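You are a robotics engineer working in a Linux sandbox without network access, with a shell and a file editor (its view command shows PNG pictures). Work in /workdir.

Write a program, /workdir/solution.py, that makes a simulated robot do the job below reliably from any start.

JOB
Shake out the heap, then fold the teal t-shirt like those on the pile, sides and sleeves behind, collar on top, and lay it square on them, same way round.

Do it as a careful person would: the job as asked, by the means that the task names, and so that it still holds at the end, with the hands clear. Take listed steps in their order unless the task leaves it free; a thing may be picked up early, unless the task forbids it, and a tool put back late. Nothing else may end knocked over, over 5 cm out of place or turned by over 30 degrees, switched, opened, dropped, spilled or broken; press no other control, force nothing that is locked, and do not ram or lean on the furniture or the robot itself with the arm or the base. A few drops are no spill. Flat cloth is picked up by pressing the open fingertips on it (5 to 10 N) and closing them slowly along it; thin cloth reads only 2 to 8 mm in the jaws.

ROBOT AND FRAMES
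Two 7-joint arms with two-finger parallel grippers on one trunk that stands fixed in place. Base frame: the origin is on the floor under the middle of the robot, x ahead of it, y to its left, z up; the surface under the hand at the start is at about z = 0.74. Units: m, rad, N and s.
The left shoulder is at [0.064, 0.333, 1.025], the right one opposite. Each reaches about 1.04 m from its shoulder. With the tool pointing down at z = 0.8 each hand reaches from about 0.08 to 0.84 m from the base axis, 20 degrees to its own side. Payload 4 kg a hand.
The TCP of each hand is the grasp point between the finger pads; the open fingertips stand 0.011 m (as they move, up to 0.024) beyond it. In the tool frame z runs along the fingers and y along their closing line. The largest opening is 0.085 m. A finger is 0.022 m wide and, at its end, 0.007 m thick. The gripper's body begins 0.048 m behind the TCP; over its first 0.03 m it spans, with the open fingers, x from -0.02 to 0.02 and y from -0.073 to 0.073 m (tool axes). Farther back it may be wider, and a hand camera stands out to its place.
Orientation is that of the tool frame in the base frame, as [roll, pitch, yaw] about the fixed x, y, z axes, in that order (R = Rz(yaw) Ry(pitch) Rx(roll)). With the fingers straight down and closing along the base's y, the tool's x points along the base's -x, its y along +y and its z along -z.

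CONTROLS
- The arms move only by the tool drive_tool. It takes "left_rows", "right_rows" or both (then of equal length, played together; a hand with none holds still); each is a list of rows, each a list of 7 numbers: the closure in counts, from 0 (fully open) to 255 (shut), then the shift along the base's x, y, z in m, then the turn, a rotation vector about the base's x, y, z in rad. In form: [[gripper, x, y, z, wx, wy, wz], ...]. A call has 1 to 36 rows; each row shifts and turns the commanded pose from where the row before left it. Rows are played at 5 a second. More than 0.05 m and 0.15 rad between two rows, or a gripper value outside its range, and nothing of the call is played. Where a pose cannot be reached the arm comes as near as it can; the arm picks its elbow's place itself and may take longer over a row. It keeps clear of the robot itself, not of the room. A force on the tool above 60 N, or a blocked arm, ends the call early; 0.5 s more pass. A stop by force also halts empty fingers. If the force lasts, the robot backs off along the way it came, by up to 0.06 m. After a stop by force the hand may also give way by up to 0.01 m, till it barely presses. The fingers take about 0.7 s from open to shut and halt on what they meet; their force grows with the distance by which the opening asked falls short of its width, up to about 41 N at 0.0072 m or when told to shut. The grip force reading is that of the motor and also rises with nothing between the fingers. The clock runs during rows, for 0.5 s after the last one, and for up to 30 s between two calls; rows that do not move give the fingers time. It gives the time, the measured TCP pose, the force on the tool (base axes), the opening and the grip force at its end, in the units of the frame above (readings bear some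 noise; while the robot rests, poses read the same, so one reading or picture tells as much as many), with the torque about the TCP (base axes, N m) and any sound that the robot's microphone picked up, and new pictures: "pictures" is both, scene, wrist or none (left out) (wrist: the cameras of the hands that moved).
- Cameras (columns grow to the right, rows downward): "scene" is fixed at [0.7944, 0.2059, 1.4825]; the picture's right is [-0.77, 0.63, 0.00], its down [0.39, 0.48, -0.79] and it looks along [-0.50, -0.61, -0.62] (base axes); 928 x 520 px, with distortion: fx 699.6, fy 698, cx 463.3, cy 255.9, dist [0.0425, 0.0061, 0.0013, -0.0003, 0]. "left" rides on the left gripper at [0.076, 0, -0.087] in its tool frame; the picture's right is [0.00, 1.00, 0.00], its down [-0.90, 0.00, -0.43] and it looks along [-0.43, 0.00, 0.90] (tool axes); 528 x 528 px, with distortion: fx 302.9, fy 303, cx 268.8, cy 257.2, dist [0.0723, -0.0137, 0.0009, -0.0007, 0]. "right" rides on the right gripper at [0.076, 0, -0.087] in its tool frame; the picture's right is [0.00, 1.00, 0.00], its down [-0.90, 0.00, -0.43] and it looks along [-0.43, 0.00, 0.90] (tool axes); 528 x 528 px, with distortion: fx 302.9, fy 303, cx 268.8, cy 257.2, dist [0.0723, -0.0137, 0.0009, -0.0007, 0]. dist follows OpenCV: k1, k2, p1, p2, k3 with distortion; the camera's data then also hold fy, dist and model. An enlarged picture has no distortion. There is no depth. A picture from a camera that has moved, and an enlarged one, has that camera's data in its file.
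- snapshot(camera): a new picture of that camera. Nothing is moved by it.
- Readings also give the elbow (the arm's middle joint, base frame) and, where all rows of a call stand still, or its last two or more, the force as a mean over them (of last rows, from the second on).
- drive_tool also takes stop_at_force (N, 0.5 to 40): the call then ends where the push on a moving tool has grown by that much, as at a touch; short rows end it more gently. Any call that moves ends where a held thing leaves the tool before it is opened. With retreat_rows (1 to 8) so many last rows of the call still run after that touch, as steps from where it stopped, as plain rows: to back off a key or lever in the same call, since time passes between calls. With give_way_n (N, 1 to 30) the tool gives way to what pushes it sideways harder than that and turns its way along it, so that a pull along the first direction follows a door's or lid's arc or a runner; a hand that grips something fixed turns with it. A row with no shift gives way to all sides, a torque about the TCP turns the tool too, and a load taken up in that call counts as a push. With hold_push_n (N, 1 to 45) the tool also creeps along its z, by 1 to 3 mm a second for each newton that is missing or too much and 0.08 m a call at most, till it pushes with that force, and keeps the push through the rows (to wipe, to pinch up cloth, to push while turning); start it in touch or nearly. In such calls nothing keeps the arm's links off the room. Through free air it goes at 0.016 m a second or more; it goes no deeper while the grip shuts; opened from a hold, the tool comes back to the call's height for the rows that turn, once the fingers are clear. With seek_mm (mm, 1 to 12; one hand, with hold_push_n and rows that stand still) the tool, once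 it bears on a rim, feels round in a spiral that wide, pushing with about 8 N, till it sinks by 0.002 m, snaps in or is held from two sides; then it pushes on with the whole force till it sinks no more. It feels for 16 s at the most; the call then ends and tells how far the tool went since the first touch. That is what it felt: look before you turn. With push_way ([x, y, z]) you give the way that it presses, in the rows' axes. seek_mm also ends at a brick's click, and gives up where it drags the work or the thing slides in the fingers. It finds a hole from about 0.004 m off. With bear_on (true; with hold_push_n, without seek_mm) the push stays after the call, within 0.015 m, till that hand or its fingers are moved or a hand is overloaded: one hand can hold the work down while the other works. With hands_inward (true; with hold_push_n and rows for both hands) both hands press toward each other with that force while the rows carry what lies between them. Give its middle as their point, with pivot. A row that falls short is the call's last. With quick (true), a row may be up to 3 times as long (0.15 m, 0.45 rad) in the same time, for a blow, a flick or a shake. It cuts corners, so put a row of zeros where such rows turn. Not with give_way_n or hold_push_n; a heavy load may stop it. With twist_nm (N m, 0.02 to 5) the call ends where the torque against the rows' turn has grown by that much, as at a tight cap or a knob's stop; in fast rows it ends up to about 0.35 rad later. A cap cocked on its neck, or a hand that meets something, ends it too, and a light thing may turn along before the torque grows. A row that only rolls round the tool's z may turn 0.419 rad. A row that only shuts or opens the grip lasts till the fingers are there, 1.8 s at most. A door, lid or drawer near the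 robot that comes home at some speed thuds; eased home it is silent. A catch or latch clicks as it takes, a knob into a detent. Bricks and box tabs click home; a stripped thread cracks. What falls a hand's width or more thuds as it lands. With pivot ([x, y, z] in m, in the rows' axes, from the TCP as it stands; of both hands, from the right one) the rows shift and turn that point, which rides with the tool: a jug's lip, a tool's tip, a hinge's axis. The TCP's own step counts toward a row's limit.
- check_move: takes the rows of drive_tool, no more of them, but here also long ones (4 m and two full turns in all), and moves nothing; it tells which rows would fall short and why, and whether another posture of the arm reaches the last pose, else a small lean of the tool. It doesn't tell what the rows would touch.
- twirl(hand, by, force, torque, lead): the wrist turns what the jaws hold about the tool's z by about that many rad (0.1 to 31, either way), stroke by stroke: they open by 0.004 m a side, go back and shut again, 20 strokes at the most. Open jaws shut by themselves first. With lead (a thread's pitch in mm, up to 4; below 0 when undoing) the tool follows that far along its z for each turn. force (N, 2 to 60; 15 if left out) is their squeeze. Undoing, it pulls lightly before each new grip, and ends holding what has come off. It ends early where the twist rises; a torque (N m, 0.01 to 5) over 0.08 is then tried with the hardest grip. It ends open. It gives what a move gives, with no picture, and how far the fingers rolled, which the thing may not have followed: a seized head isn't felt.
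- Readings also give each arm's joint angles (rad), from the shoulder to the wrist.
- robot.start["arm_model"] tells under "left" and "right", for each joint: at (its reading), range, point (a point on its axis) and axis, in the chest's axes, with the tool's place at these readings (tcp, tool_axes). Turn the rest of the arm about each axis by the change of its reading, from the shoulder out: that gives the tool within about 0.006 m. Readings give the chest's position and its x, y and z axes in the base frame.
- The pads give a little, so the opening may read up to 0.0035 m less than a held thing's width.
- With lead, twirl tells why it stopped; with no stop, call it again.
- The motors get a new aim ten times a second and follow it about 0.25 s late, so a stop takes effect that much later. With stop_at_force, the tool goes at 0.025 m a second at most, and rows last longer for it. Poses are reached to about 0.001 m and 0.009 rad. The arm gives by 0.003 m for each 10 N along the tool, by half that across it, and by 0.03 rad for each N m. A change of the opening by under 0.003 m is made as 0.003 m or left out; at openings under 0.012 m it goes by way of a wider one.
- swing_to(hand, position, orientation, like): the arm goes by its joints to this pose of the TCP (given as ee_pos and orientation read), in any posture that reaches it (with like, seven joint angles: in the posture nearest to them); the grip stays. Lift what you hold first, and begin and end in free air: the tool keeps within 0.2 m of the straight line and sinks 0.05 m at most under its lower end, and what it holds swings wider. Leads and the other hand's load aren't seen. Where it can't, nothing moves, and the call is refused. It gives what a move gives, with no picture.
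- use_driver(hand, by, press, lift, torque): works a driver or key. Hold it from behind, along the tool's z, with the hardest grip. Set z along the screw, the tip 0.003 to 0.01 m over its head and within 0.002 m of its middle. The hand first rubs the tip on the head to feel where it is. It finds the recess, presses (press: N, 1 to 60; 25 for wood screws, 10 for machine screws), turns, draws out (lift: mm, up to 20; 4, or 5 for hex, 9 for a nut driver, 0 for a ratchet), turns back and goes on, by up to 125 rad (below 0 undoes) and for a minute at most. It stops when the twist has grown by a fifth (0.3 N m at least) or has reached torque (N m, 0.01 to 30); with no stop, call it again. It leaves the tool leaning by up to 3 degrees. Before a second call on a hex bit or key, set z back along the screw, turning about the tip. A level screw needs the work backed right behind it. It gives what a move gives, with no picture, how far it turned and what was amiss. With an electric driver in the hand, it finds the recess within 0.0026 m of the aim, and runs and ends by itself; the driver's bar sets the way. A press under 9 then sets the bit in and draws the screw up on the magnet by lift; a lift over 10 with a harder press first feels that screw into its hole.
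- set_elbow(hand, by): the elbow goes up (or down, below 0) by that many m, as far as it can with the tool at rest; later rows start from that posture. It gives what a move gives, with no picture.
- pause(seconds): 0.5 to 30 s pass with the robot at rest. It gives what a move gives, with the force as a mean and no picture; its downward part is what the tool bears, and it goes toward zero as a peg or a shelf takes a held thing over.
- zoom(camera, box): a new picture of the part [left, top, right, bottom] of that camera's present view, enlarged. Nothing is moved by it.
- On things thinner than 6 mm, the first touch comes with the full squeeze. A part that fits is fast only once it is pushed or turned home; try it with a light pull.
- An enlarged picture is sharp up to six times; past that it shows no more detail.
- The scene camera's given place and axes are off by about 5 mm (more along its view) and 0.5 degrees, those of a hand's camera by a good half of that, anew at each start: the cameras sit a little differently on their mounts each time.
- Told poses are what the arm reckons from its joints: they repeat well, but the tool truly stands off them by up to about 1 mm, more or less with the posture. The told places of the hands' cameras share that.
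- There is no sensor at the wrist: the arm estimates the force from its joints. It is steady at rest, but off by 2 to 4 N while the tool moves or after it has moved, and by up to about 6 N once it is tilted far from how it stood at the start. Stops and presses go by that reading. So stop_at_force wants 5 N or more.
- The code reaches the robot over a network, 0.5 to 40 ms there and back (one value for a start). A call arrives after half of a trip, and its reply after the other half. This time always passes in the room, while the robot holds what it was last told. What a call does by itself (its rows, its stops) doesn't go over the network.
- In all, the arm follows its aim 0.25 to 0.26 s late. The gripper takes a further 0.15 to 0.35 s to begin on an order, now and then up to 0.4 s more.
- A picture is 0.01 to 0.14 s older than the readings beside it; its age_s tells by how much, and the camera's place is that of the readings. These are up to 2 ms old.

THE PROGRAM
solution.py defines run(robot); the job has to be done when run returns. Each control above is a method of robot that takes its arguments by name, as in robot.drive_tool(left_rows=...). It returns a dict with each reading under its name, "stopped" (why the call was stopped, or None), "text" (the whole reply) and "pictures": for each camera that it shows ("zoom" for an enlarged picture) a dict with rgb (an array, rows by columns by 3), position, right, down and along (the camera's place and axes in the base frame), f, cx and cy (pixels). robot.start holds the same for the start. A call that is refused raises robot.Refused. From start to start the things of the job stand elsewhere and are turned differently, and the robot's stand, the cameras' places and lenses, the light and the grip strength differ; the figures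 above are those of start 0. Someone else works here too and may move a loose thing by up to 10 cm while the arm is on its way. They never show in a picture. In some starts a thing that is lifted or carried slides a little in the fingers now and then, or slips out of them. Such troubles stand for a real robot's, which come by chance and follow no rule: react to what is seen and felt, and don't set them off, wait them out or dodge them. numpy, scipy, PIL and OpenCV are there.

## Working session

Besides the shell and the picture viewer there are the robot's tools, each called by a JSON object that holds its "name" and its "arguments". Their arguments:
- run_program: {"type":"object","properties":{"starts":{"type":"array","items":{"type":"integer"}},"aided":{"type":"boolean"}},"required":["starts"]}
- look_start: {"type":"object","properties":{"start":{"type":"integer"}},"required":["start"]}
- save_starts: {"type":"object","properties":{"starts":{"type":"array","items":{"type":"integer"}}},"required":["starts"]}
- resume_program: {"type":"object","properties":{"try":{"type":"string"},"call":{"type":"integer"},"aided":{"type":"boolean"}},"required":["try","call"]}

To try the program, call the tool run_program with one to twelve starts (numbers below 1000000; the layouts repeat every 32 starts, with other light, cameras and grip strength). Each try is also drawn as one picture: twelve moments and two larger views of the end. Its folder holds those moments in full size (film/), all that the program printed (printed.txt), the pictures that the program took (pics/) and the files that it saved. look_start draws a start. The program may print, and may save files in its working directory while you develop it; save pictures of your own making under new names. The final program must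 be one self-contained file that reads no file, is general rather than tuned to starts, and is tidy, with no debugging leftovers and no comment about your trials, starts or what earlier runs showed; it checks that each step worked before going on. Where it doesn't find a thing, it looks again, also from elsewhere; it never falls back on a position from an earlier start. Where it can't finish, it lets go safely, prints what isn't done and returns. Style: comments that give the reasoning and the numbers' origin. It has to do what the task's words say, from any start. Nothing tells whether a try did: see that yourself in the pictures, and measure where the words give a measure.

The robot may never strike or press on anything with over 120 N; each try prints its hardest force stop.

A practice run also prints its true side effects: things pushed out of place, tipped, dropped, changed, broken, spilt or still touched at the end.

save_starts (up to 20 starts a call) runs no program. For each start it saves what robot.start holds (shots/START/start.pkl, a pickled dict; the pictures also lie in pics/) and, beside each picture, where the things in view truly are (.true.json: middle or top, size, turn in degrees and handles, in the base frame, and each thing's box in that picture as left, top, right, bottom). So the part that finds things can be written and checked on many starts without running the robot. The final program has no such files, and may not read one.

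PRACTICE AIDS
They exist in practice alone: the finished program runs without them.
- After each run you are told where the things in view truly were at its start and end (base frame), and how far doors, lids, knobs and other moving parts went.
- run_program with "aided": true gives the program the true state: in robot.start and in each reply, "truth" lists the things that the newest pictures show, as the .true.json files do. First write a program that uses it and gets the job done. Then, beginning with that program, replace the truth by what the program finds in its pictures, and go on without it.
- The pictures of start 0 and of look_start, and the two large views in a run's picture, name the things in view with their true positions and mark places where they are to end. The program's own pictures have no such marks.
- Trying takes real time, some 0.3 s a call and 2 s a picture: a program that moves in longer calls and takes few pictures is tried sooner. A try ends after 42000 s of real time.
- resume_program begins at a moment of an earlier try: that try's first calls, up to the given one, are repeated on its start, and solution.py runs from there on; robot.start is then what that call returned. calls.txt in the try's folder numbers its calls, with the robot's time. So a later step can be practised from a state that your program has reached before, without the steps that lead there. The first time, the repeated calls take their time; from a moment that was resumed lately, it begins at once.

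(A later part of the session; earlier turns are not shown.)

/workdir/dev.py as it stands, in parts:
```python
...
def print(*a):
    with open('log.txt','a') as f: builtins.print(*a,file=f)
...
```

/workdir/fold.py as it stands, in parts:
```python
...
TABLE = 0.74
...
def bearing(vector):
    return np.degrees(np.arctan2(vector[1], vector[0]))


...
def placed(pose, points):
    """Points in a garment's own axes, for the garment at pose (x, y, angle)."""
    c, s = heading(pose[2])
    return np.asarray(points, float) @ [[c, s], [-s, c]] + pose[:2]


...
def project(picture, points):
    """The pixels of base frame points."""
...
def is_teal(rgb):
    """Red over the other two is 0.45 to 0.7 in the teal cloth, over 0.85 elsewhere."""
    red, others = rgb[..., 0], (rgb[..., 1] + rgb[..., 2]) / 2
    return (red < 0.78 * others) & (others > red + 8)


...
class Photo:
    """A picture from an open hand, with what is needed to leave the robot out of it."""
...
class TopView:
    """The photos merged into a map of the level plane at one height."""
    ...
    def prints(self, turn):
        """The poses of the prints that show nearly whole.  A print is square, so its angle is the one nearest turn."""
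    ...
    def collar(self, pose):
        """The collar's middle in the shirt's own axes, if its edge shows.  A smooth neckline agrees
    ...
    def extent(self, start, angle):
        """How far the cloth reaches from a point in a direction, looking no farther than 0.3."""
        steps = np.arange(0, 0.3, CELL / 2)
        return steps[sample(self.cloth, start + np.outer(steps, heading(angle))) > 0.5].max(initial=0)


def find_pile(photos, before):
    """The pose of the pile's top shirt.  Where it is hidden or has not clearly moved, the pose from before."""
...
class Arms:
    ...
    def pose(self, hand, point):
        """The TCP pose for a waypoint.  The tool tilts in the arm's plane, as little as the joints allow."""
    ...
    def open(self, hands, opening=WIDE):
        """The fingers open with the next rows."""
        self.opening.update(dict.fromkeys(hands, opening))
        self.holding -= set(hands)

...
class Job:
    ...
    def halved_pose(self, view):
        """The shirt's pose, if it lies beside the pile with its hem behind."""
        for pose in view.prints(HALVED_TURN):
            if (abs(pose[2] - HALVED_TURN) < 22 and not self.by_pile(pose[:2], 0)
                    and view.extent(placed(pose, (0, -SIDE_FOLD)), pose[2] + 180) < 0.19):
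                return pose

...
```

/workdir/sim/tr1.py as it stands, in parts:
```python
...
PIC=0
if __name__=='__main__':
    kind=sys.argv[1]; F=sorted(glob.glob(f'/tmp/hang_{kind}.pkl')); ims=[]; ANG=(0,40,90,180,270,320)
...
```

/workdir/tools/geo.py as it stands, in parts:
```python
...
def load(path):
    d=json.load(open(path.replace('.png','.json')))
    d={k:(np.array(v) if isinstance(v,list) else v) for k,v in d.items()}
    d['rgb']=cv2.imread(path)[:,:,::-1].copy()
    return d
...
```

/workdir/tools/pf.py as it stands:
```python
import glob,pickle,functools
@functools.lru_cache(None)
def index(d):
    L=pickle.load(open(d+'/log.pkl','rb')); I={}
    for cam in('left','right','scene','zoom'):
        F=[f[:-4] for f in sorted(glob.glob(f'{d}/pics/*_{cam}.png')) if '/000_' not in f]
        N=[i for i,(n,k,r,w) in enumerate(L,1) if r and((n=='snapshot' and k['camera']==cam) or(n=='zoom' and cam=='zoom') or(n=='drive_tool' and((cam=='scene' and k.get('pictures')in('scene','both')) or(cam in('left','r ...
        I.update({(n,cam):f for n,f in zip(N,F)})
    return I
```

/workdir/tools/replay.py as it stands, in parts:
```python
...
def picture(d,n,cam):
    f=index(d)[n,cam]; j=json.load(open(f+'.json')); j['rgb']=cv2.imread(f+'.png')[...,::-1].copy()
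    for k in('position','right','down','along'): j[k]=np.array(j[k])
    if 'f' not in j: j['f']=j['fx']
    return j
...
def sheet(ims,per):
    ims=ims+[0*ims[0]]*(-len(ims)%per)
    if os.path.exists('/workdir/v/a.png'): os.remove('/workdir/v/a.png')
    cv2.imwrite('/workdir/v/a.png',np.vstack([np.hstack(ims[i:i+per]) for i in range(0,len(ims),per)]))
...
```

{"name": "run_program", "arguments": {"starts": [160,162,167,170,176,178,183,185,186,188,189,190], "aided": false}}

```text
start 160: the program ran to its end; ended at 196 s after 111 calls; force stops 0; side effects: none; picture: runs/018_start160/film.png
truly, at the start (base frame, m): teal t-shirt middle [0.63, -0.384, 0.786], its own corners (two of the hem, then the upper outer ends) [[0.527, -0.354, 0.742], [0.561, -0.368, 0.741], [0.539, -0.436, 0.77], [0.537, -0.422, 0.744]], the middle of its top edge [0.69, -0.398, 0.819], 13% lying open; folded teal t-shirt middle [0.44, 0.113, 0.775], turned -101.0 degrees; folded teal t-shirt middle [0.454, 0.104, 0.755], turned -103.0 degrees; stock board middle [0.448, 0.108, 0.743], turned -102.0 degrees
truly, at the end (base frame, m): teal t-shirt middle [0.418, 0.117, 0.799], its own corners (two of the hem, then the upper outer ends) [[0.563, 0.127, 0.787], [0.551, 0.054, 0.791], [0.489, 0.156, 0.804], [0.447, 0.069, 0.786]], the middle of its top edge [0.585, 0.096, 0.789], 26% lying open
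done

start 162: the program ran to its end; ended at 194 s after 112 calls; force stops 0; side effects: none; picture: runs/018_start162/film.png
truly, at the start (base frame, m): teal t-shirt middle [0.628, -0.351, 0.786], its own corners (two of the hem, then the upper outer ends) [[0.546, -0.282, 0.742], [0.572, -0.308, 0.741], [0.524, -0.361, 0.77], [0.529, -0.348, 0.744]], the middle of its top edge [0.678, -0.389, 0.819], 12% lying open; folded teal t-shirt middle [0.487, 0.161, 0.775], turned -79.0 degrees; folded teal t-shirt middle [0.503, 0.164, 0.755], turned -81.0 degrees; stock board middle [0.496, 0.159, 0.743], turned -80.0 degrees
truly, at the end (base frame, m): teal t-shirt middle [0.467, 0.16, 0.799], its own corners (two of the hem, then the upper outer ends) [[0.593, 0.21, 0.788], [0.605, 0.125, 0.789], [0.516, 0.219, 0.806], [0.525, 0.137, 0.786]], the middle of its top edge [0.638, 0.191, 0.787], 28% lying open
done

start 167: the program ran to its end; ended at 189 s after 109 calls; force stops 0; side effects: none; picture: runs/018_start167/film.png
truly, at the start (base frame, m): teal t-shirt middle [0.619, -0.316, 0.786], its own corners (two of the hem, then the upper outer ends) [[0.515, -0.289, 0.742], [0.549, -0.302, 0.741], [0.529, -0.37, 0.77], [0.527, -0.356, 0.744]], the middle of its top edge [0.68, -0.329, 0.819], 12% lying open
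truly, at the end (base frame, m): teal t-shirt middle [0.446, 0.228, 0.798], its own corners (two of the hem, then the upper outer ends) [[0.597, 0.308, 0.787], [0.578, 0.214, 0.795], [0.537, 0.276, 0.8], [0.453, 0.198, 0.786]], the middle of its top edge [0.619, 0.233, 0.787], 27% lying open
done

start 170: the program ran to its end; ended at 545 s after 334 calls; force stops 0; side effects: none; picture: runs/018_start170/film.png
truly, at the start (base frame, m): teal t-shirt middle [0.69, -0.271, 0.786], its own corners (two of the hem, then the upper outer ends) [[0.609, -0.201, 0.742], [0.634, -0.228, 0.741], [0.586, -0.28, 0.77], [0.591, -0.266, 0.744]], the middle of its top edge [0.74, -0.309, 0.819], 12% lying open
truly, at the end (base frame, m): teal t-shirt middle [0.529, 0.303, 0.798], its own corners (two of the hem, then the upper outer ends) [[0.677, 0.352, 0.787], [0.678, 0.23, 0.787], [0.59, 0.351, 0.798], [0.579, 0.279, 0.786]], the middle of its top edge [0.701, 0.292, 0.789], 28% lying open
folding it again, since it is not smooth
done

start 176: the program ran to its end; ended at 186 s after 109 calls; force stops 0; side effects: none; picture: runs/018_start176/film.png
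truly, at the start (base frame, m): teal t-shirt middle [0.654, -0.273, 0.786], its own corners (two of the hem, then the upper outer ends) [[0.565, -0.213, 0.742], [0.593, -0.237, 0.741], [0.551, -0.294, 0.77], [0.554, -0.281, 0.744]], the middle of its top edge [0.707, -0.306, 0.818], 12% lying open; folded teal t-shirt middle [0.495, 0.184, 0.775], turned -97.0 degrees; folded teal t-shirt middle [0.51, 0.171, 0.755], turned -100.0 degrees; stock board middle [0.502, 0.179, 0.743], turned -98.0 degrees
truly, at the end (base frame, m): teal t-shirt middle [0.476, 0.185, 0.799], its own corners (two of the hem, then the upper outer ends) [[0.613, 0.173, 0.787], [0.62, 0.114, 0.797], [0.534, 0.234, 0.805], [0.528, 0.134, 0.786]], the middle of its top edge [0.651, 0.158, 0.787], 27% lying open
done

start 178: the program ran to its end; ended at 488 s after 309 calls; force stops 0; side effects: none; picture: runs/018_start178/film.png
truly, at the start (base frame, m): teal t-shirt middle [0.54, -0.359, 0.786], its own corners (two of the hem, then the upper outer ends) [[0.45, -0.301, 0.742], [0.479, -0.325, 0.741], [0.438, -0.383, 0.77], [0.441, -0.369, 0.744]], the middle of its top edge [0.595, -0.39, 0.818], 13% lying open; folded teal t-shirt middle [0.434, 0.135, 0.775], turned -77.0 degrees; folded teal t-shirt middle [0.45, 0.136, 0.755], turned -80.0 degrees; stock board middle [0.443, 0.133, 0.743], turned -78.0 degrees
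truly, at the end (base frame, m): teal t-shirt middle [0.414, 0.126, 0.8], its own corners (two of the hem, then the upper outer ends) [[0.506, 0.182, 0.787], [0.592, 0.105, 0.796], [0.478, 0.178, 0.796], [0.439, 0.103, 0.788]], the middle of its top edge [0.581, 0.176, 0.788], 27% lying open
setback: no cloth in the left hand
done

start 183: the program ran to its end; ended at 221 s after 131 calls; force stops 0; side effects: none; picture: runs/018_start183/film.png
truly, at the start (base frame, m): teal t-shirt middle [0.583, -0.34, 0.786], its own corners (two of the hem, then the upper outer ends) [[0.477, -0.321, 0.742], [0.513, -0.331, 0.741], [0.498, -0.401, 0.77], [0.495, -0.387, 0.744]], the middle of its top edge [0.645, -0.348, 0.818], 12% lying open; folded teal t-shirt middle [0.431, 0.266, 0.775], turned -86.0 degrees; folded teal t-shirt middle [0.447, 0.263, 0.755], turned -89.0 degrees; stock board middle [0.439, 0.263, 0.743], turned -88.0 degrees
truly, at the end (base frame, m): teal t-shirt middle [0.417, 0.265, 0.797], its own corners (two of the hem, then the upper outer ends) [[0.554, 0.335, 0.787], [0.534, 0.246, 0.787], [0.47, 0.32, 0.794], [0.492, 0.242, 0.786]], the middle of its top edge [0.595, 0.263, 0.787], 29% lying open
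done

start 185: the program ran to its end; ended at 187 s after 108 calls; force stops 0; side effects: none; picture: runs/018_start185/film.png
truly, at the start (base frame, m): teal t-shirt middle [0.526, -0.312, 0.786], its own corners (two of the hem, then the upper outer ends) [[0.423, -0.282, 0.742], [0.457, -0.296, 0.741], [0.434, -0.364, 0.77], [0.433, -0.35, 0.744]], the middle of its top edge [0.586, -0.327, 0.818], 13% lying open
truly, at the end (base frame, m): teal t-shirt middle [0.42, 0.274, 0.798], its own corners (two of the hem, then the upper outer ends) [[0.57, 0.358, 0.791], [0.517, 0.271, 0.79], [0.491, 0.316, 0.8], [0.461, 0.23, 0.786]], the middle of its top edge [0.603, 0.278, 0.787], 29% lying open
done

start 186: the program ran to its end; ended at 270 s after 160 calls; force stops 0; side effects: none; picture: runs/018_start186/film.png
truly, at the start (base frame, m): teal t-shirt middle [0.648, -0.351, 0.786], its own corners (two of the hem, then the upper outer ends) [[0.541, -0.351, 0.742], [0.578, -0.355, 0.741], [0.575, -0.426, 0.77], [0.57, -0.413, 0.744]], the middle of its top edge [0.711, -0.348, 0.819], 13% lying open; folded teal t-shirt middle [0.488, 0.192, 0.775], turned -98.0 degrees; folded teal t-shirt middle [0.503, 0.18, 0.755], turned -100.0 degrees; stock board middle [0.496, 0.187, 0.743], turned -99.0 degrees
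truly, at the end (base frame, m): teal t-shirt middle [0.471, 0.194, 0.798], its own corners (two of the hem, then the upper outer ends) [[0.585, 0.201, 0.787], [0.618, 0.107, 0.787], [0.543, 0.244, 0.805], [0.528, 0.152, 0.786]], the middle of its top edge [0.653, 0.158, 0.787], 28% lying open
done

start 188: the program ran to its end; ended at 193 s after 113 calls; force stops 0; side effects: none; picture: runs/018_start188/film.png
truly, at the start (base frame, m): teal t-shirt middle [0.658, -0.366, 0.786], its own corners (two of the hem, then the upper outer ends) [[0.581, -0.291, 0.742], [0.604, -0.319, 0.741], [0.553, -0.368, 0.77], [0.559, -0.355, 0.744]], the middle of its top edge [0.705, -0.407, 0.818], 12% lying open; folded teal t-shirt middle [0.475, 0.291, 0.775], turned -99.0 degrees; folded teal t-shirt middle [0.49, 0.28, 0.755], turned -102.0 degrees
truly, at the end (base frame, m): teal t-shirt middle [0.453, 0.297, 0.798], its own corners (two of the hem, then the upper outer ends) [[0.604, 0.335, 0.787], [0.586, 0.265, 0.79], [0.531, 0.345, 0.801], [0.471, 0.257, 0.786]], the middle of its top edge [0.63, 0.263, 0.787], 28% lying open
done

start 189: the program ran to its end; ended at 190 s after 107 calls; force stops 0; side effects: none; picture: runs/018_start189/film.png
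truly, at the start (base frame, m): teal t-shirt middle [0.636, -0.278, 0.786], its own corners (two of the hem, then the upper outer ends) [[0.529, -0.275, 0.742], [0.565, -0.28, 0.741], [0.561, -0.351, 0.77], [0.556, -0.338, 0.744]], the middle of its top edge [0.699, -0.276, 0.818], 13% lying open; folded teal t-shirt middle [0.495, 0.226, 0.775], turned -89.0 degrees; folded teal t-shirt middle [0.513, 0.22, 0.755], turned -92.0 degrees; stock board middle [0.503, 0.222, 0.743], turned -90.0 degrees
truly, at the end (base frame, m): teal t-shirt middle [0.476, 0.234, 0.798], its own corners (two of the hem, then the upper outer ends) [[0.623, 0.29, 0.787], [0.616, 0.198, 0.786], [0.538, 0.287, 0.799], [0.53, 0.194, 0.786]], the middle of its top edge [0.651, 0.227, 0.787], 29% lying open
done

start 190: the program ran to its end; ended at 188 s after 111 calls; force stops 0; side effects: none; picture: runs/018_start190/film.png
truly, at the start (base frame, m): teal t-shirt middle [0.588, -0.261, 0.786], its own corners (two of the hem, then the upper outer ends) [[0.502, -0.197, 0.742], [0.529, -0.222, 0.741], [0.484, -0.277, 0.77], [0.488, -0.264, 0.744]], the middle of its top edge [0.64, -0.296, 0.818], 13% lying open
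truly, at the end (base frame, m): teal t-shirt middle [0.402, 0.265, 0.797], its own corners (two of the hem, then the upper outer ends) [[0.516, 0.325, 0.787], [0.549, 0.239, 0.798], [0.457, 0.333, 0.803], [0.453, 0.228, 0.786]], the middle of its top edge [0.577, 0.292, 0.787], 28% lying open
done
```

```bash
cd /workdir/tools; cat > fin18.py <<'E'
# last picture of the left camera, rectified into the axes of the pile as it truly stood (same layout's saved start)
from replay import *
import re
def pic(f):
    j=json.load(open(f[:-4]+'.json')); j['rgb']=cv2.imread(f)[...,::-1].copy()
    for k in('position','right','down','along'): j[k]=np.array(j[k])
    return j
def pile(n):
    for f in sorted(glob.glob(f'/workdir/shots/{n%32}/pics/*.true.json')+glob.glob(f'/workdir/shots/{n%32}/*.true.json')):
        T=json.load(open(f)); T=T if isinstance(T,list) else T.get('things',T.get('truth',[]))
        for t in T:
            if t['name'].startswith('folded') and t['centre'][2]>.77: return np.array([*t['centre'][:2],t['yaw']+90]),'true'
    return None,None
if __name__=='__main__':
    k=1300; ims=[]
    for n in map(int,sys.argv[2:]):
        d=f'/workdir/runs/{sys.argv[1]}_start{n}'; F=sorted(glob.glob(d+'/pics/*_left.png')); pose,src=pile(n)
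        seen=fold.find_pile([fold.Photo(pic(F[1]),[])],None); seen=np.r_[fold.placed(seen,(.068,0)),seen[2]]
        print(n,None if pose is None else pose.round(3),seen.round(3))
        if pose is None: pose,src=seen,'seen'
        g=np.stack(np.meshgrid(np.arange(.25,-.25,-1/k),np.arange(.21,-.21,-1/k),indexing='ij'),-1); W=np.dstack([fold.placed(pose,g),np.full(g.shape[:2],.8)])
        ph=fold.Photo(pic(F[-1]),[]); u,v=fold.project(ph.picture,W); im=cv2.remap(np.clip(ph.rgb*1.3,0,255).astype(np.uint8)[...,::-1].copy(),u,v,cv2.INTER_CUBIC)
        P=lambda q:(int(round((.21-q[1])*k)),int(round((.25-q[0])*k)))
        for m,c in((0,(0,0,255)),(.025,(0,200,0)),(-.025,(0,200,0))): cv2.rectangle(im,P((.186+m,.143+m)),P((-.186-m,-.143-m)),c,1)
        cv2.putText(im,f'{n} {src}',(3,18),0,.6,(0,0,255),2); ims.append(im)
    sheet(ims,3)
E
python fin18.py 018 160 162 167 170 176 178; cp ../v/a.png ../v/f1.png; python fin18.py 018 183 185 186 188 189 190; cp ../v/a.png ../v/f2.png
```

```text
160 [  0.44    0.113 -11.   ] [  0.443   0.115 -10.674]
162 [ 0.487  0.161 11.   ] [ 0.484  0.163 11.697]
167 [ 0.476  0.23  -1.   ] [ 0.471  0.23  -0.469]
170 None [ 0.541  0.301 -1.247]
176 [ 0.495  0.184 -7.   ] [ 0.492  0.186 -6.848]
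178 [ 0.434  0.135 13.   ] [ 0.44   0.133 12.8  ]
183 None [0.431 0.263 3.322]
185 None [0.437 0.275 2.846]
186 [ 0.488  0.192 -8.   ] [ 0.491  0.193 -7.303]Traceback (most recent call last):
  File "/workdir/tools/fin18.py", line 18, in <module>
    seen=fold.find_pile([fold.Photo(pic(F[1]),[])],None); seen=np.r_[fold.placed(seen,(.068,0)),seen[2]]
                                                                     ~~~~~~~~~~~^^^^^^^^^^^^^^^
  File "/workdir/fold.py", line 99, in placed
    c, s = heading(pose[2])
                   ~~~~^^^
TypeError: 'NoneType' object is not subscriptable
```

View /workdir/v/f1.png

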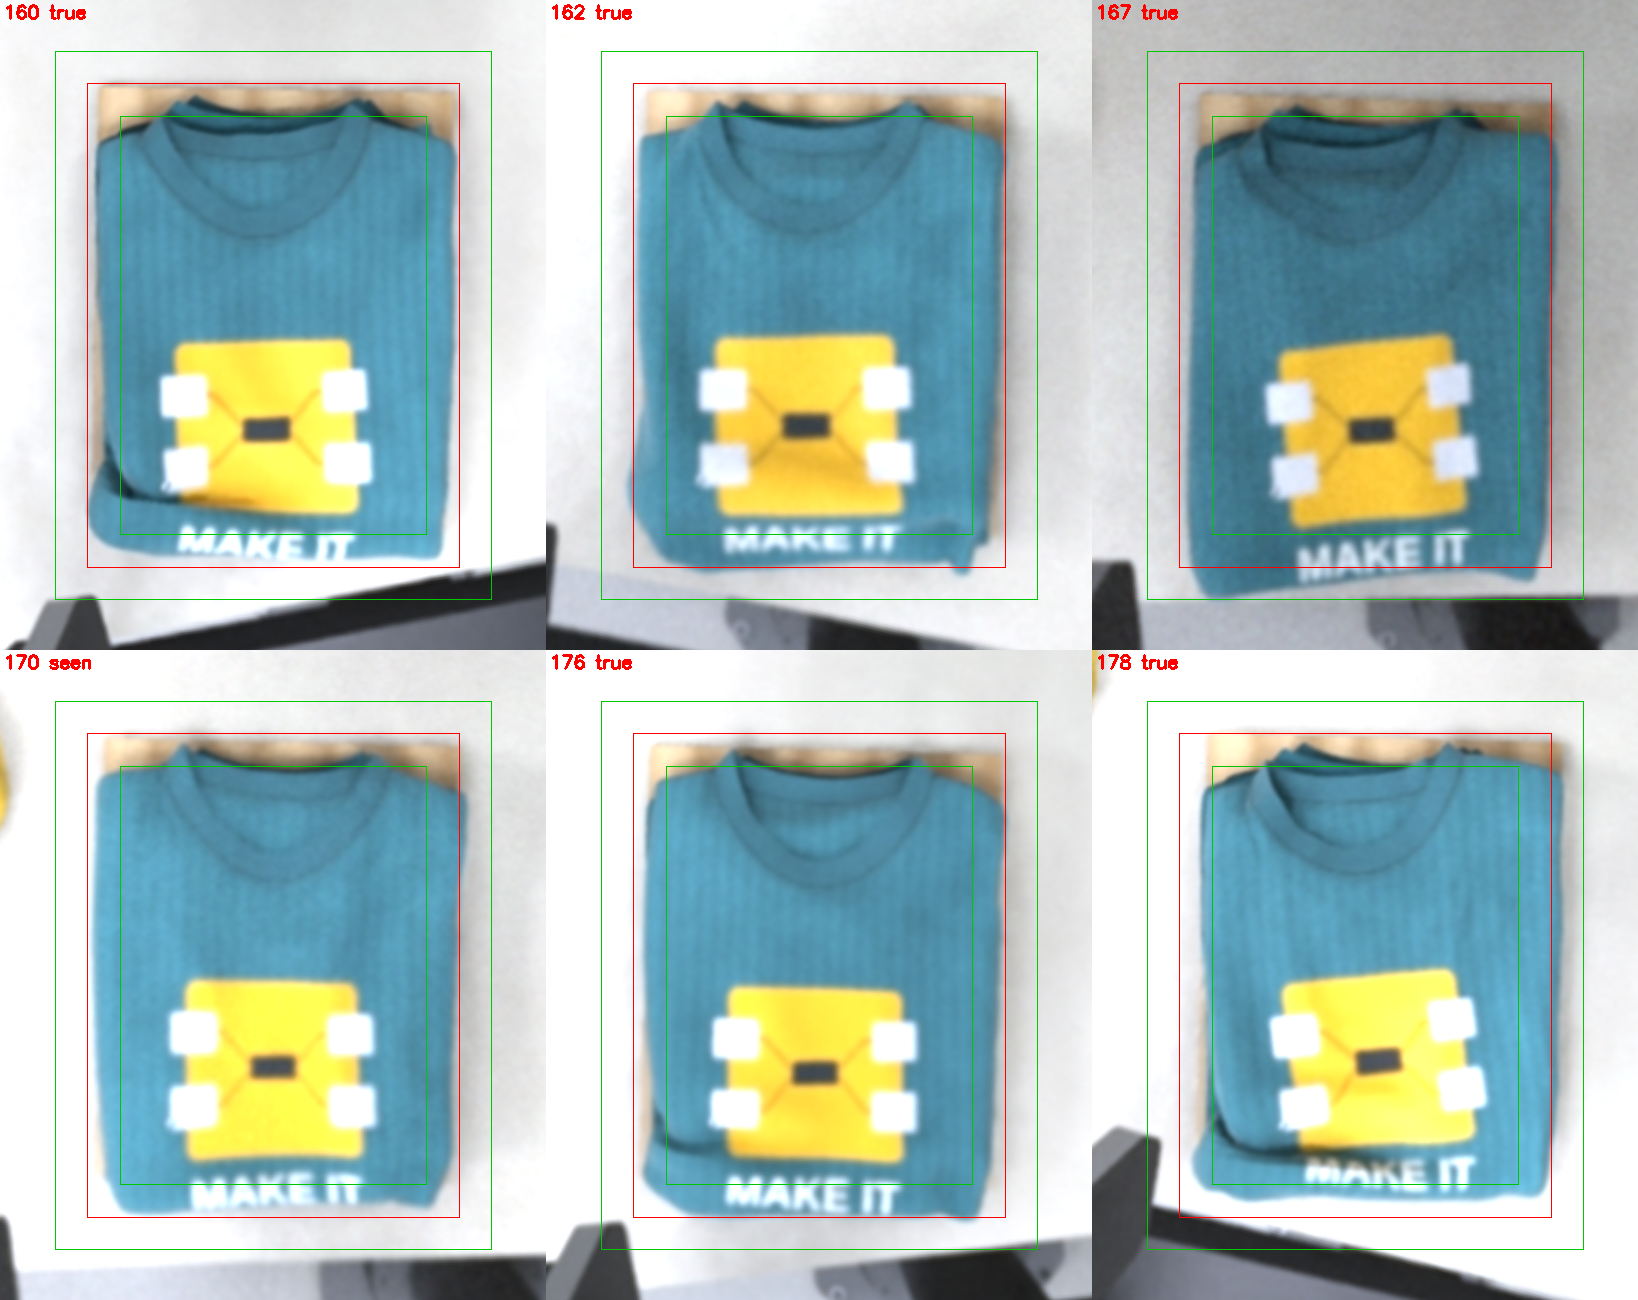

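View /workdir/v/f2.png

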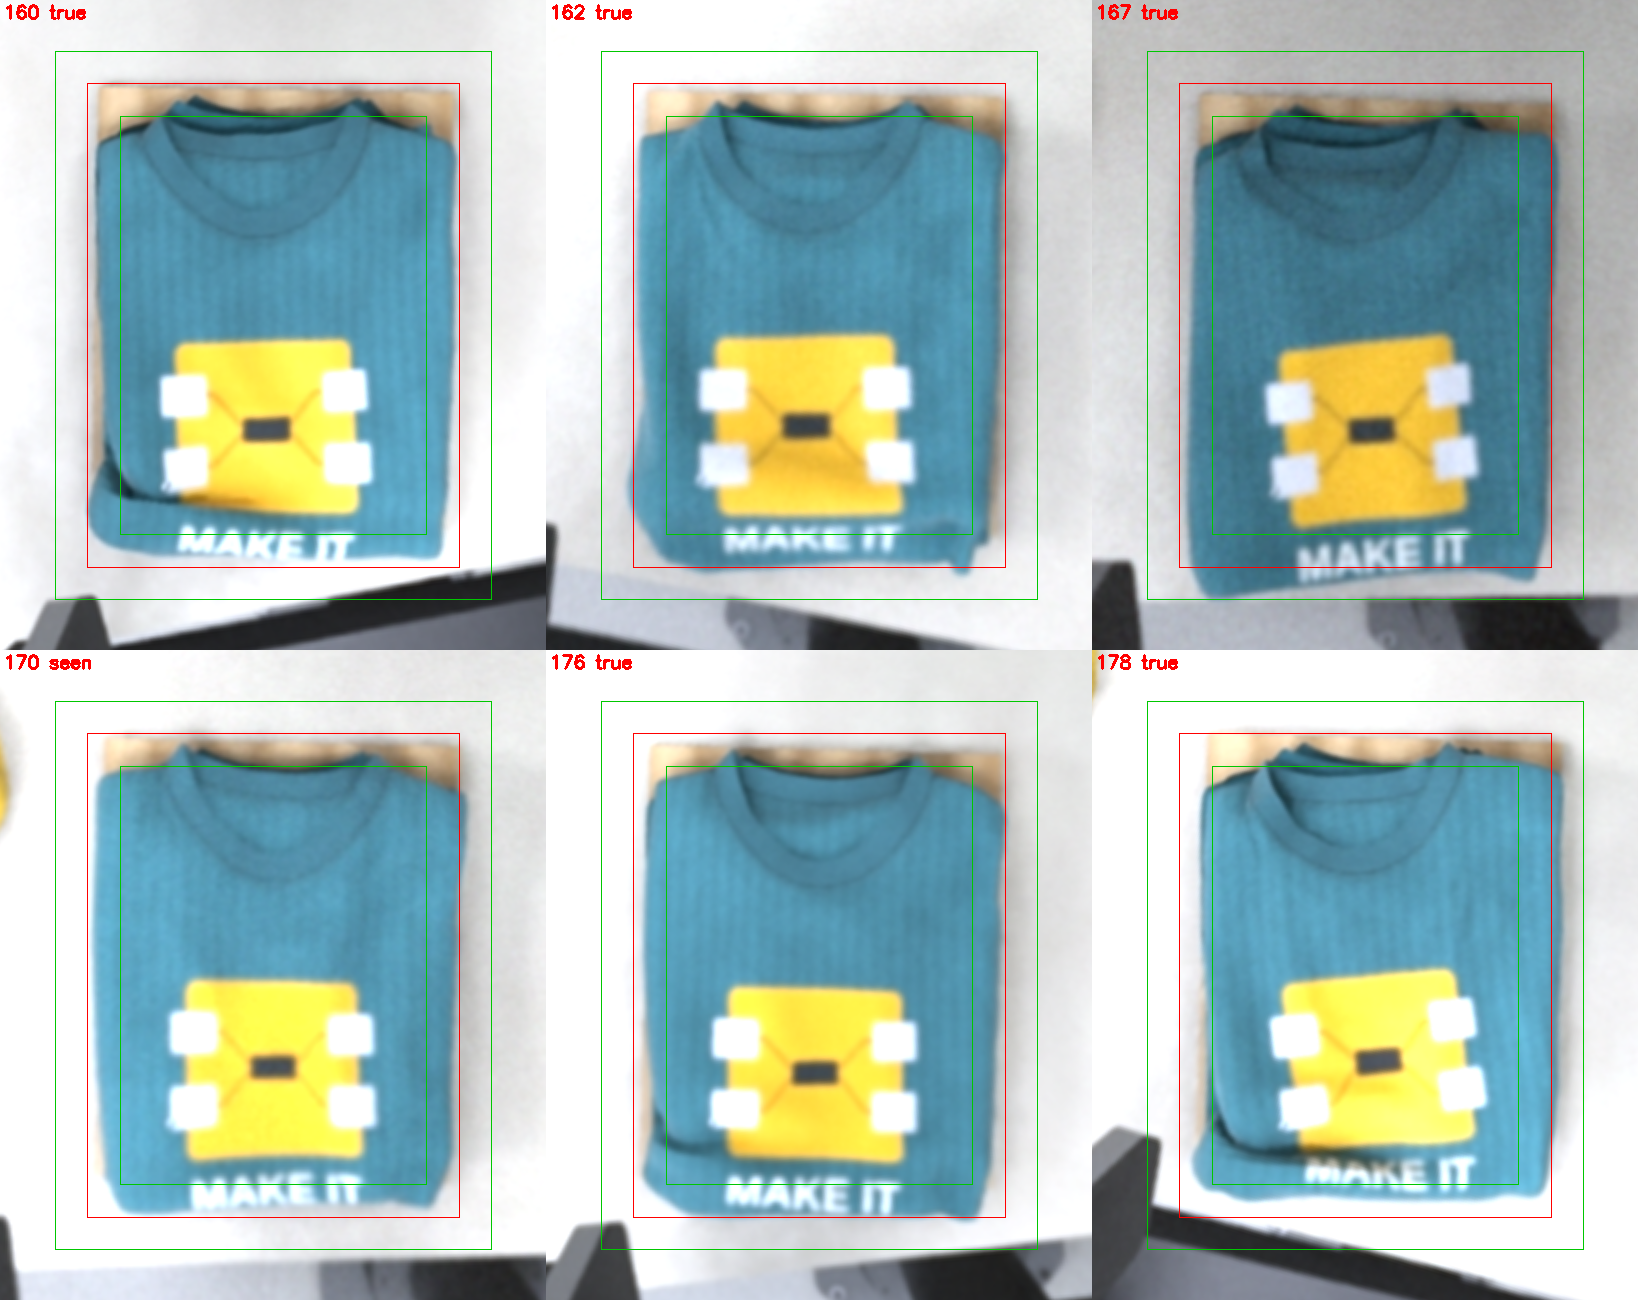

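```bash
cd /workdir/tools; sed -i 's/seen=fold.find_pile(\[fold.Photo(pic(F\[1\]),\[\])\],None);/seen=next(p for f in F[1:5] if (p:=fold.find_pile([fold.Photo(pic(f),[])],None)) is not None);/' fin18.py; python fin18.py 018 183 185 186 188 189 190; cp ../v/a.png ../v/f2.png
```

```text
183 None [0.431 0.263 3.322]
185 None [0.437 0.275 2.846]
186 [ 0.488  0.192 -8.   ] [ 0.491  0.193 -7.303]
188 [ 0.475  0.291 -9.   ] [ 0.475  0.289 -8.421]
189 [0.495 0.226 1.   ] [0.494 0.228 0.659]
190 [ 0.422  0.263 10.   ] [ 0.426  0.268 10.37 ]
```

View /workdir/v/f2.png

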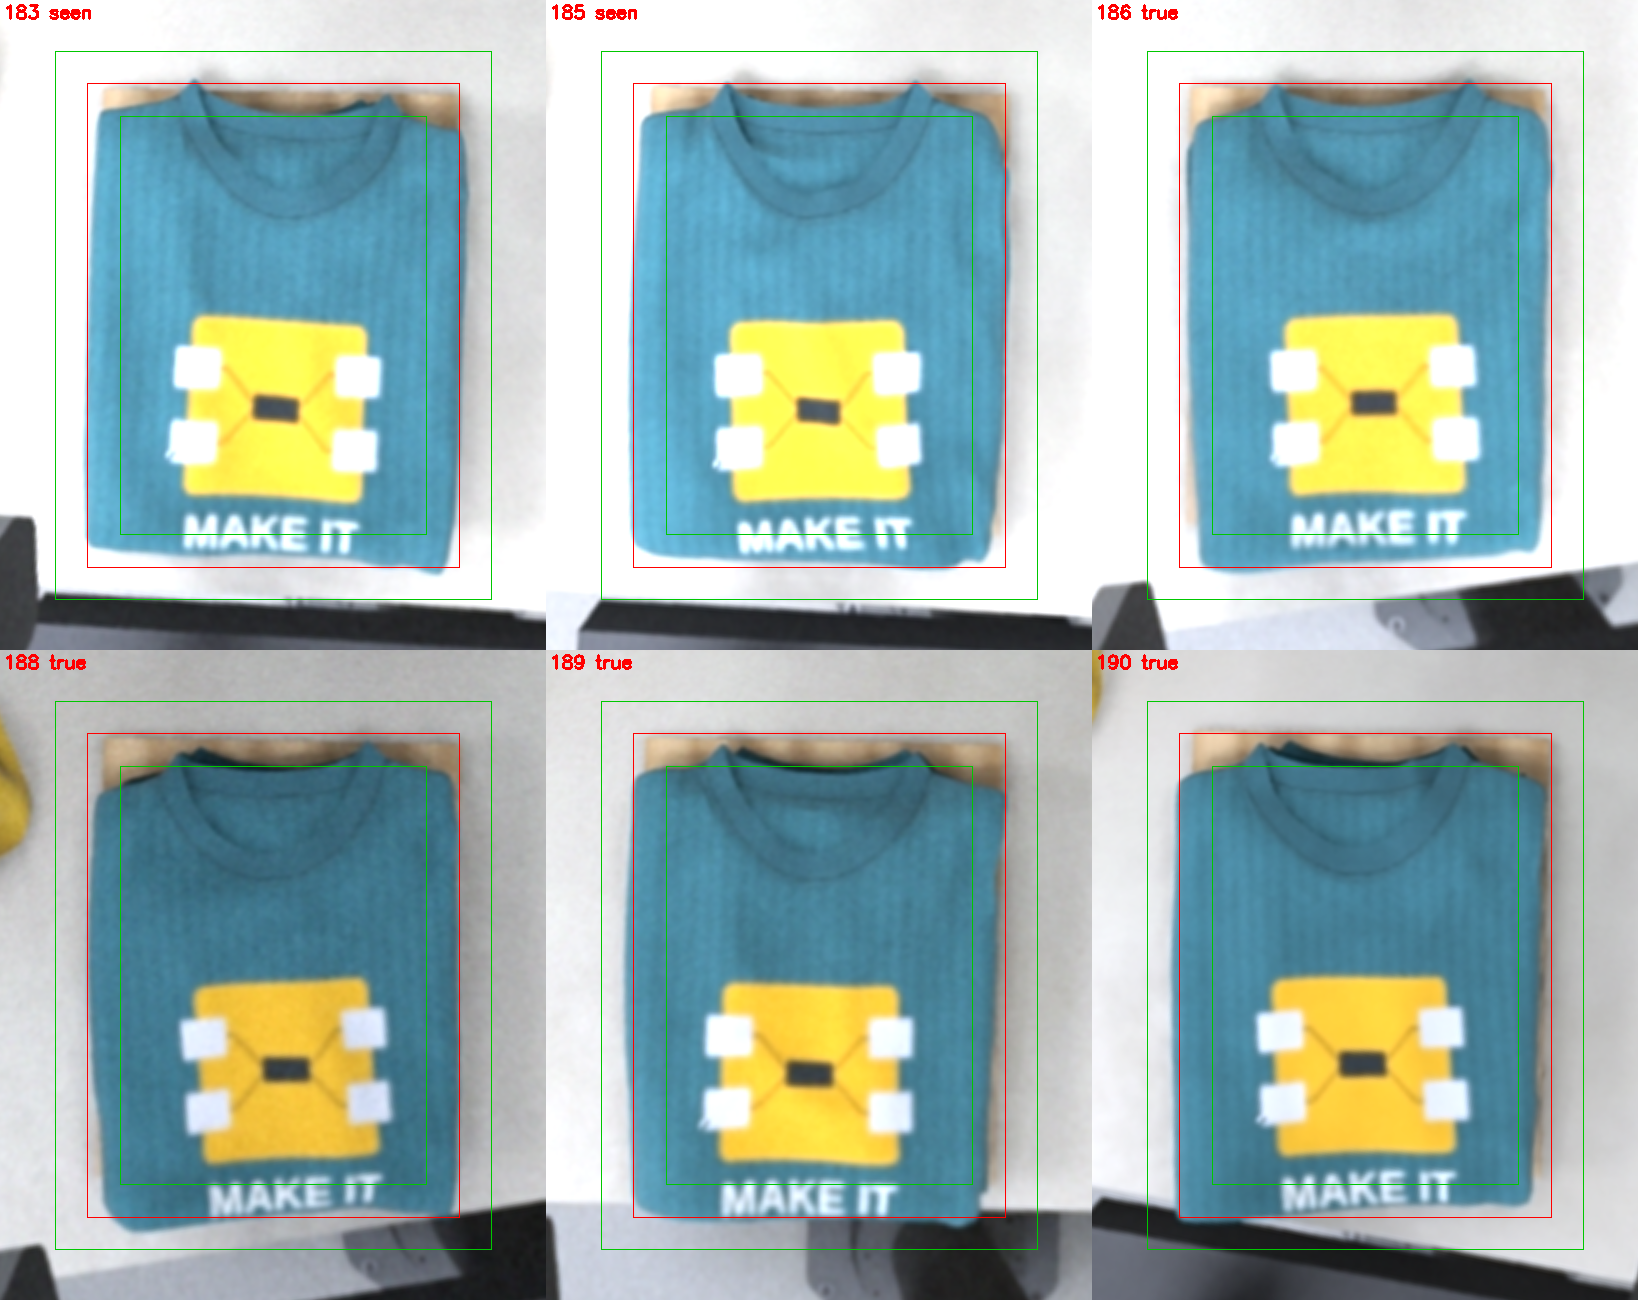

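View /workdir/runs/018_start160/film.png

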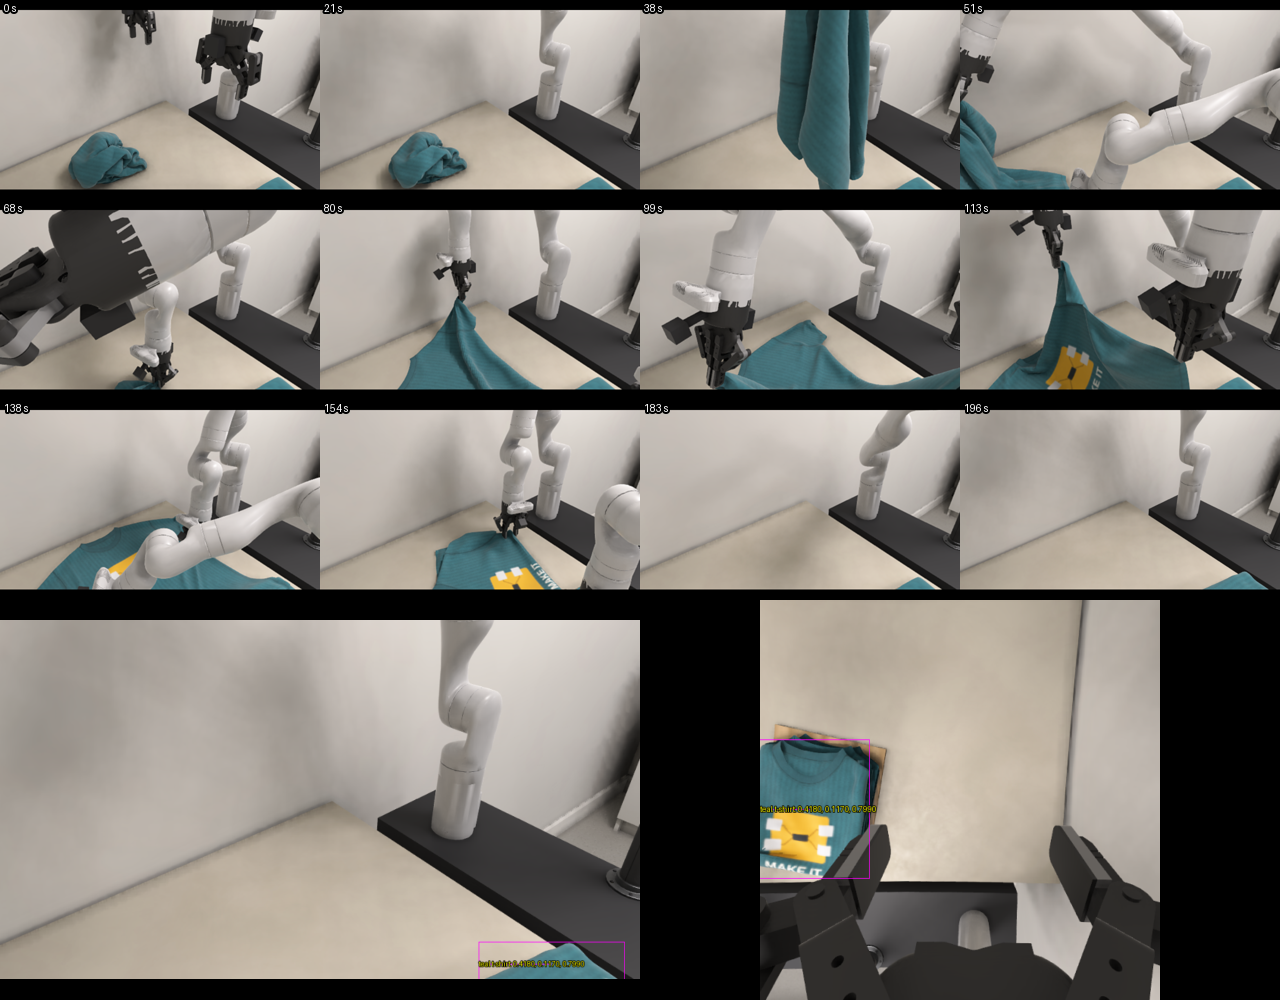

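```bash
cd /workdir/tools; cat > hv18.py <<'E'
# every halved look followed by a fold onto the pile, beside its result; in the shirt's own axes
from fin18 import *
from fold import *
fold.print=lambda *a:None
def looks(d):
    L=sorted(glob.glob(d+'/pics/*_left.png')); out=[]
    for f in L[1:]:
        i=int(os.path.basename(f)[:3]); g=f'{d}/pics/{i+1:03d}_right.png'
        if os.path.exists(g) and json.load(open(f[:-4]+'.json'))['position'][2]>1.3 and json.load(open(g[:-4]+'.json'))['position'][2]>1.3: out.append((f,g))
    return out
def rect(ph,pose,z,k,xr,yr):
    g=np.stack(np.meshgrid(np.arange(*xr,-1/k),np.arange(*yr,-1/k),indexing='ij'),-1); W=np.dstack([placed(pose,g),np.full(g.shape[:2],z)])
    u,v=project(ph.picture,W); im=cv2.remap(ph.rgb[...,::-1].copy(),u,v,cv2.INTER_CUBIC); return np.clip(im*150/np.median(im[...,1][is_teal(im[...,::-1])]),0,255).astype(np.uint8)
def cases(runs):
    for name in runs:
        d='/workdir/runs/'+name; LK=looks(d); pile=next(p for f,g in LK if (p:=find_pile([Photo(pic(f),[])],None)) is not None)
        for (f,g),(f2,g2) in zip(LK,LK[1:]):
            ph=Photo(pic(g),[]); V=TopView([ph],TABLE+.006); J=Job.__new__(Job); J.pile=pile
            h=J.halved_pose(V)
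            if h is None: continue
            p2=Photo(pic(f2),[]); V2=TopView([Photo(pic(g2),[])],TABLE+.006)
            if J.halved_pose(V2) is not None or sum(np.linalg.norm(q[:2]-pile[:2])>.2 for q in V2.prints(0)): continue
            c=V.collar(h); pose=h+[0,0,0 if c is None else bearing(c)]
            yield name[:3]+':'+name[-3:],ph,V,pose,p2,pile
if __name__=='__main__':
    ims=[]
    for name,ph,V,pose,p2,pile in cases(sys.argv[1:]):
        a=rect(ph,pose,TABLE+.006,800,(.28,-.16),(.33,-.33)); b=rect(p2,pile,.8,800,(.28,-.16),(.17,-.17)); im=np.hstack([a,b])
        for y in(.137,-.137): cv2.line(im,(int((.33-y)*800),0),(int((.33-y)*800),400),(0,0,255),1)
        cv2.line(im,(0,int((.28+.117)*800)),(800,int((.28+.117)*800)),(0,0,255),1); cv2.putText(im,name,(3,18),0,.6,(0,0,255),2); ims.append(im)
        ex=[-V.extent(placed(pose,(0,y)),pose[2]+180) for y in(.2,.137,.07,0,-.07,-.137,-.2)]
        print(name,pose[2].round(1),np.round(ex,3),round(V.extent(placed(pose,(-.077,0)),pose[2]+90),3))
    sheet(ims,3)
E
timeout 570 python hv18.py 018_start160 018_start178 018_start176 018_start170 017_start134 017_start136 017_start150 018_start162 018_start167 018_start183 018_start185 018_start186 018_start188 018_start189 018_start190 017_start143 017_start147 017_start149
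```

```text
018:160 -23.2 [-0.151 -0.124 -0.098 -0.084 -0.103 -0.095 -0.089] 0.299
018:178 -26.6 [-0.17  -0.141 -0.108 -0.066 -0.11  -0.096 -0.084] 0.299
018:176 -22.6 [-0.17  -0.141 -0.112 -0.114 -0.106 -0.1   -0.096] 0.299
018:170 -26.3 [-0.214 -0.18  -0.144 -0.121 -0.111 -0.103 -0.091] 0.299
018:170 -22.9 [-0.195 -0.166 -0.116 -0.109 -0.103 -0.096 -0.095] 0.299
017:134 -22.0 [-0.166 -0.138 -0.111 -0.085 -0.104 -0.1   -0.099] 0.299
017:136 -21.8 [-0.135 -0.118 -0.091 -0.066 -0.106 -0.103 -0.099] 0.299
017:150 -22.0 [-0.152 -0.126 -0.1   -0.069 -0.11  -0.105 -0.099] 0.299
018:162 -23.7 [-0.173 -0.144 -0.112 -0.103 -0.111 -0.105 -0.099] 0.299
018:167 -23.0 [-0.188 -0.152 -0.129 -0.12  -0.115 -0.109 -0.104] 0.299
018:183 -18.3 [-0.131 -0.134 -0.111 -0.086 -0.112 -0.118 -0.12 ] 0.299
018:185 -20.1 [-0.164 -0.138 -0.11  -0.112 -0.11  -0.106 -0.105] 0.299
018:186 -24.0 [-0.181 -0.151 -0.121 -0.122 -0.114 -0.105 -0.098] 0.299
018:188 -21.5 [-0.181 -0.154 -0.121 -0.115 -0.11  -0.108 -0.108] 0.299
018:189 -21.5 [-0.174 -0.146 -0.118 -0.116 -0.114 -0.109 -0.111] 0.299
018:190 -22.7 [-0.182 -0.154 -0.122 -0.111 -0.105 -0.103 -0.1  ] 0.299
017:143 -19.7 [-0.148 -0.122 -0.091 -0.084 -0.108 -0.104 -0.1  ] 0.299
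017:147 -24.7 [-0.19  -0.159 -0.125 -0.126 -0.119 -0.111 -0.103] 0.299
017:149 -25.3 [-0.168 -0.141 -0.109 -0.109 -0.106 -0.098 -0.09 ] 0.299
```

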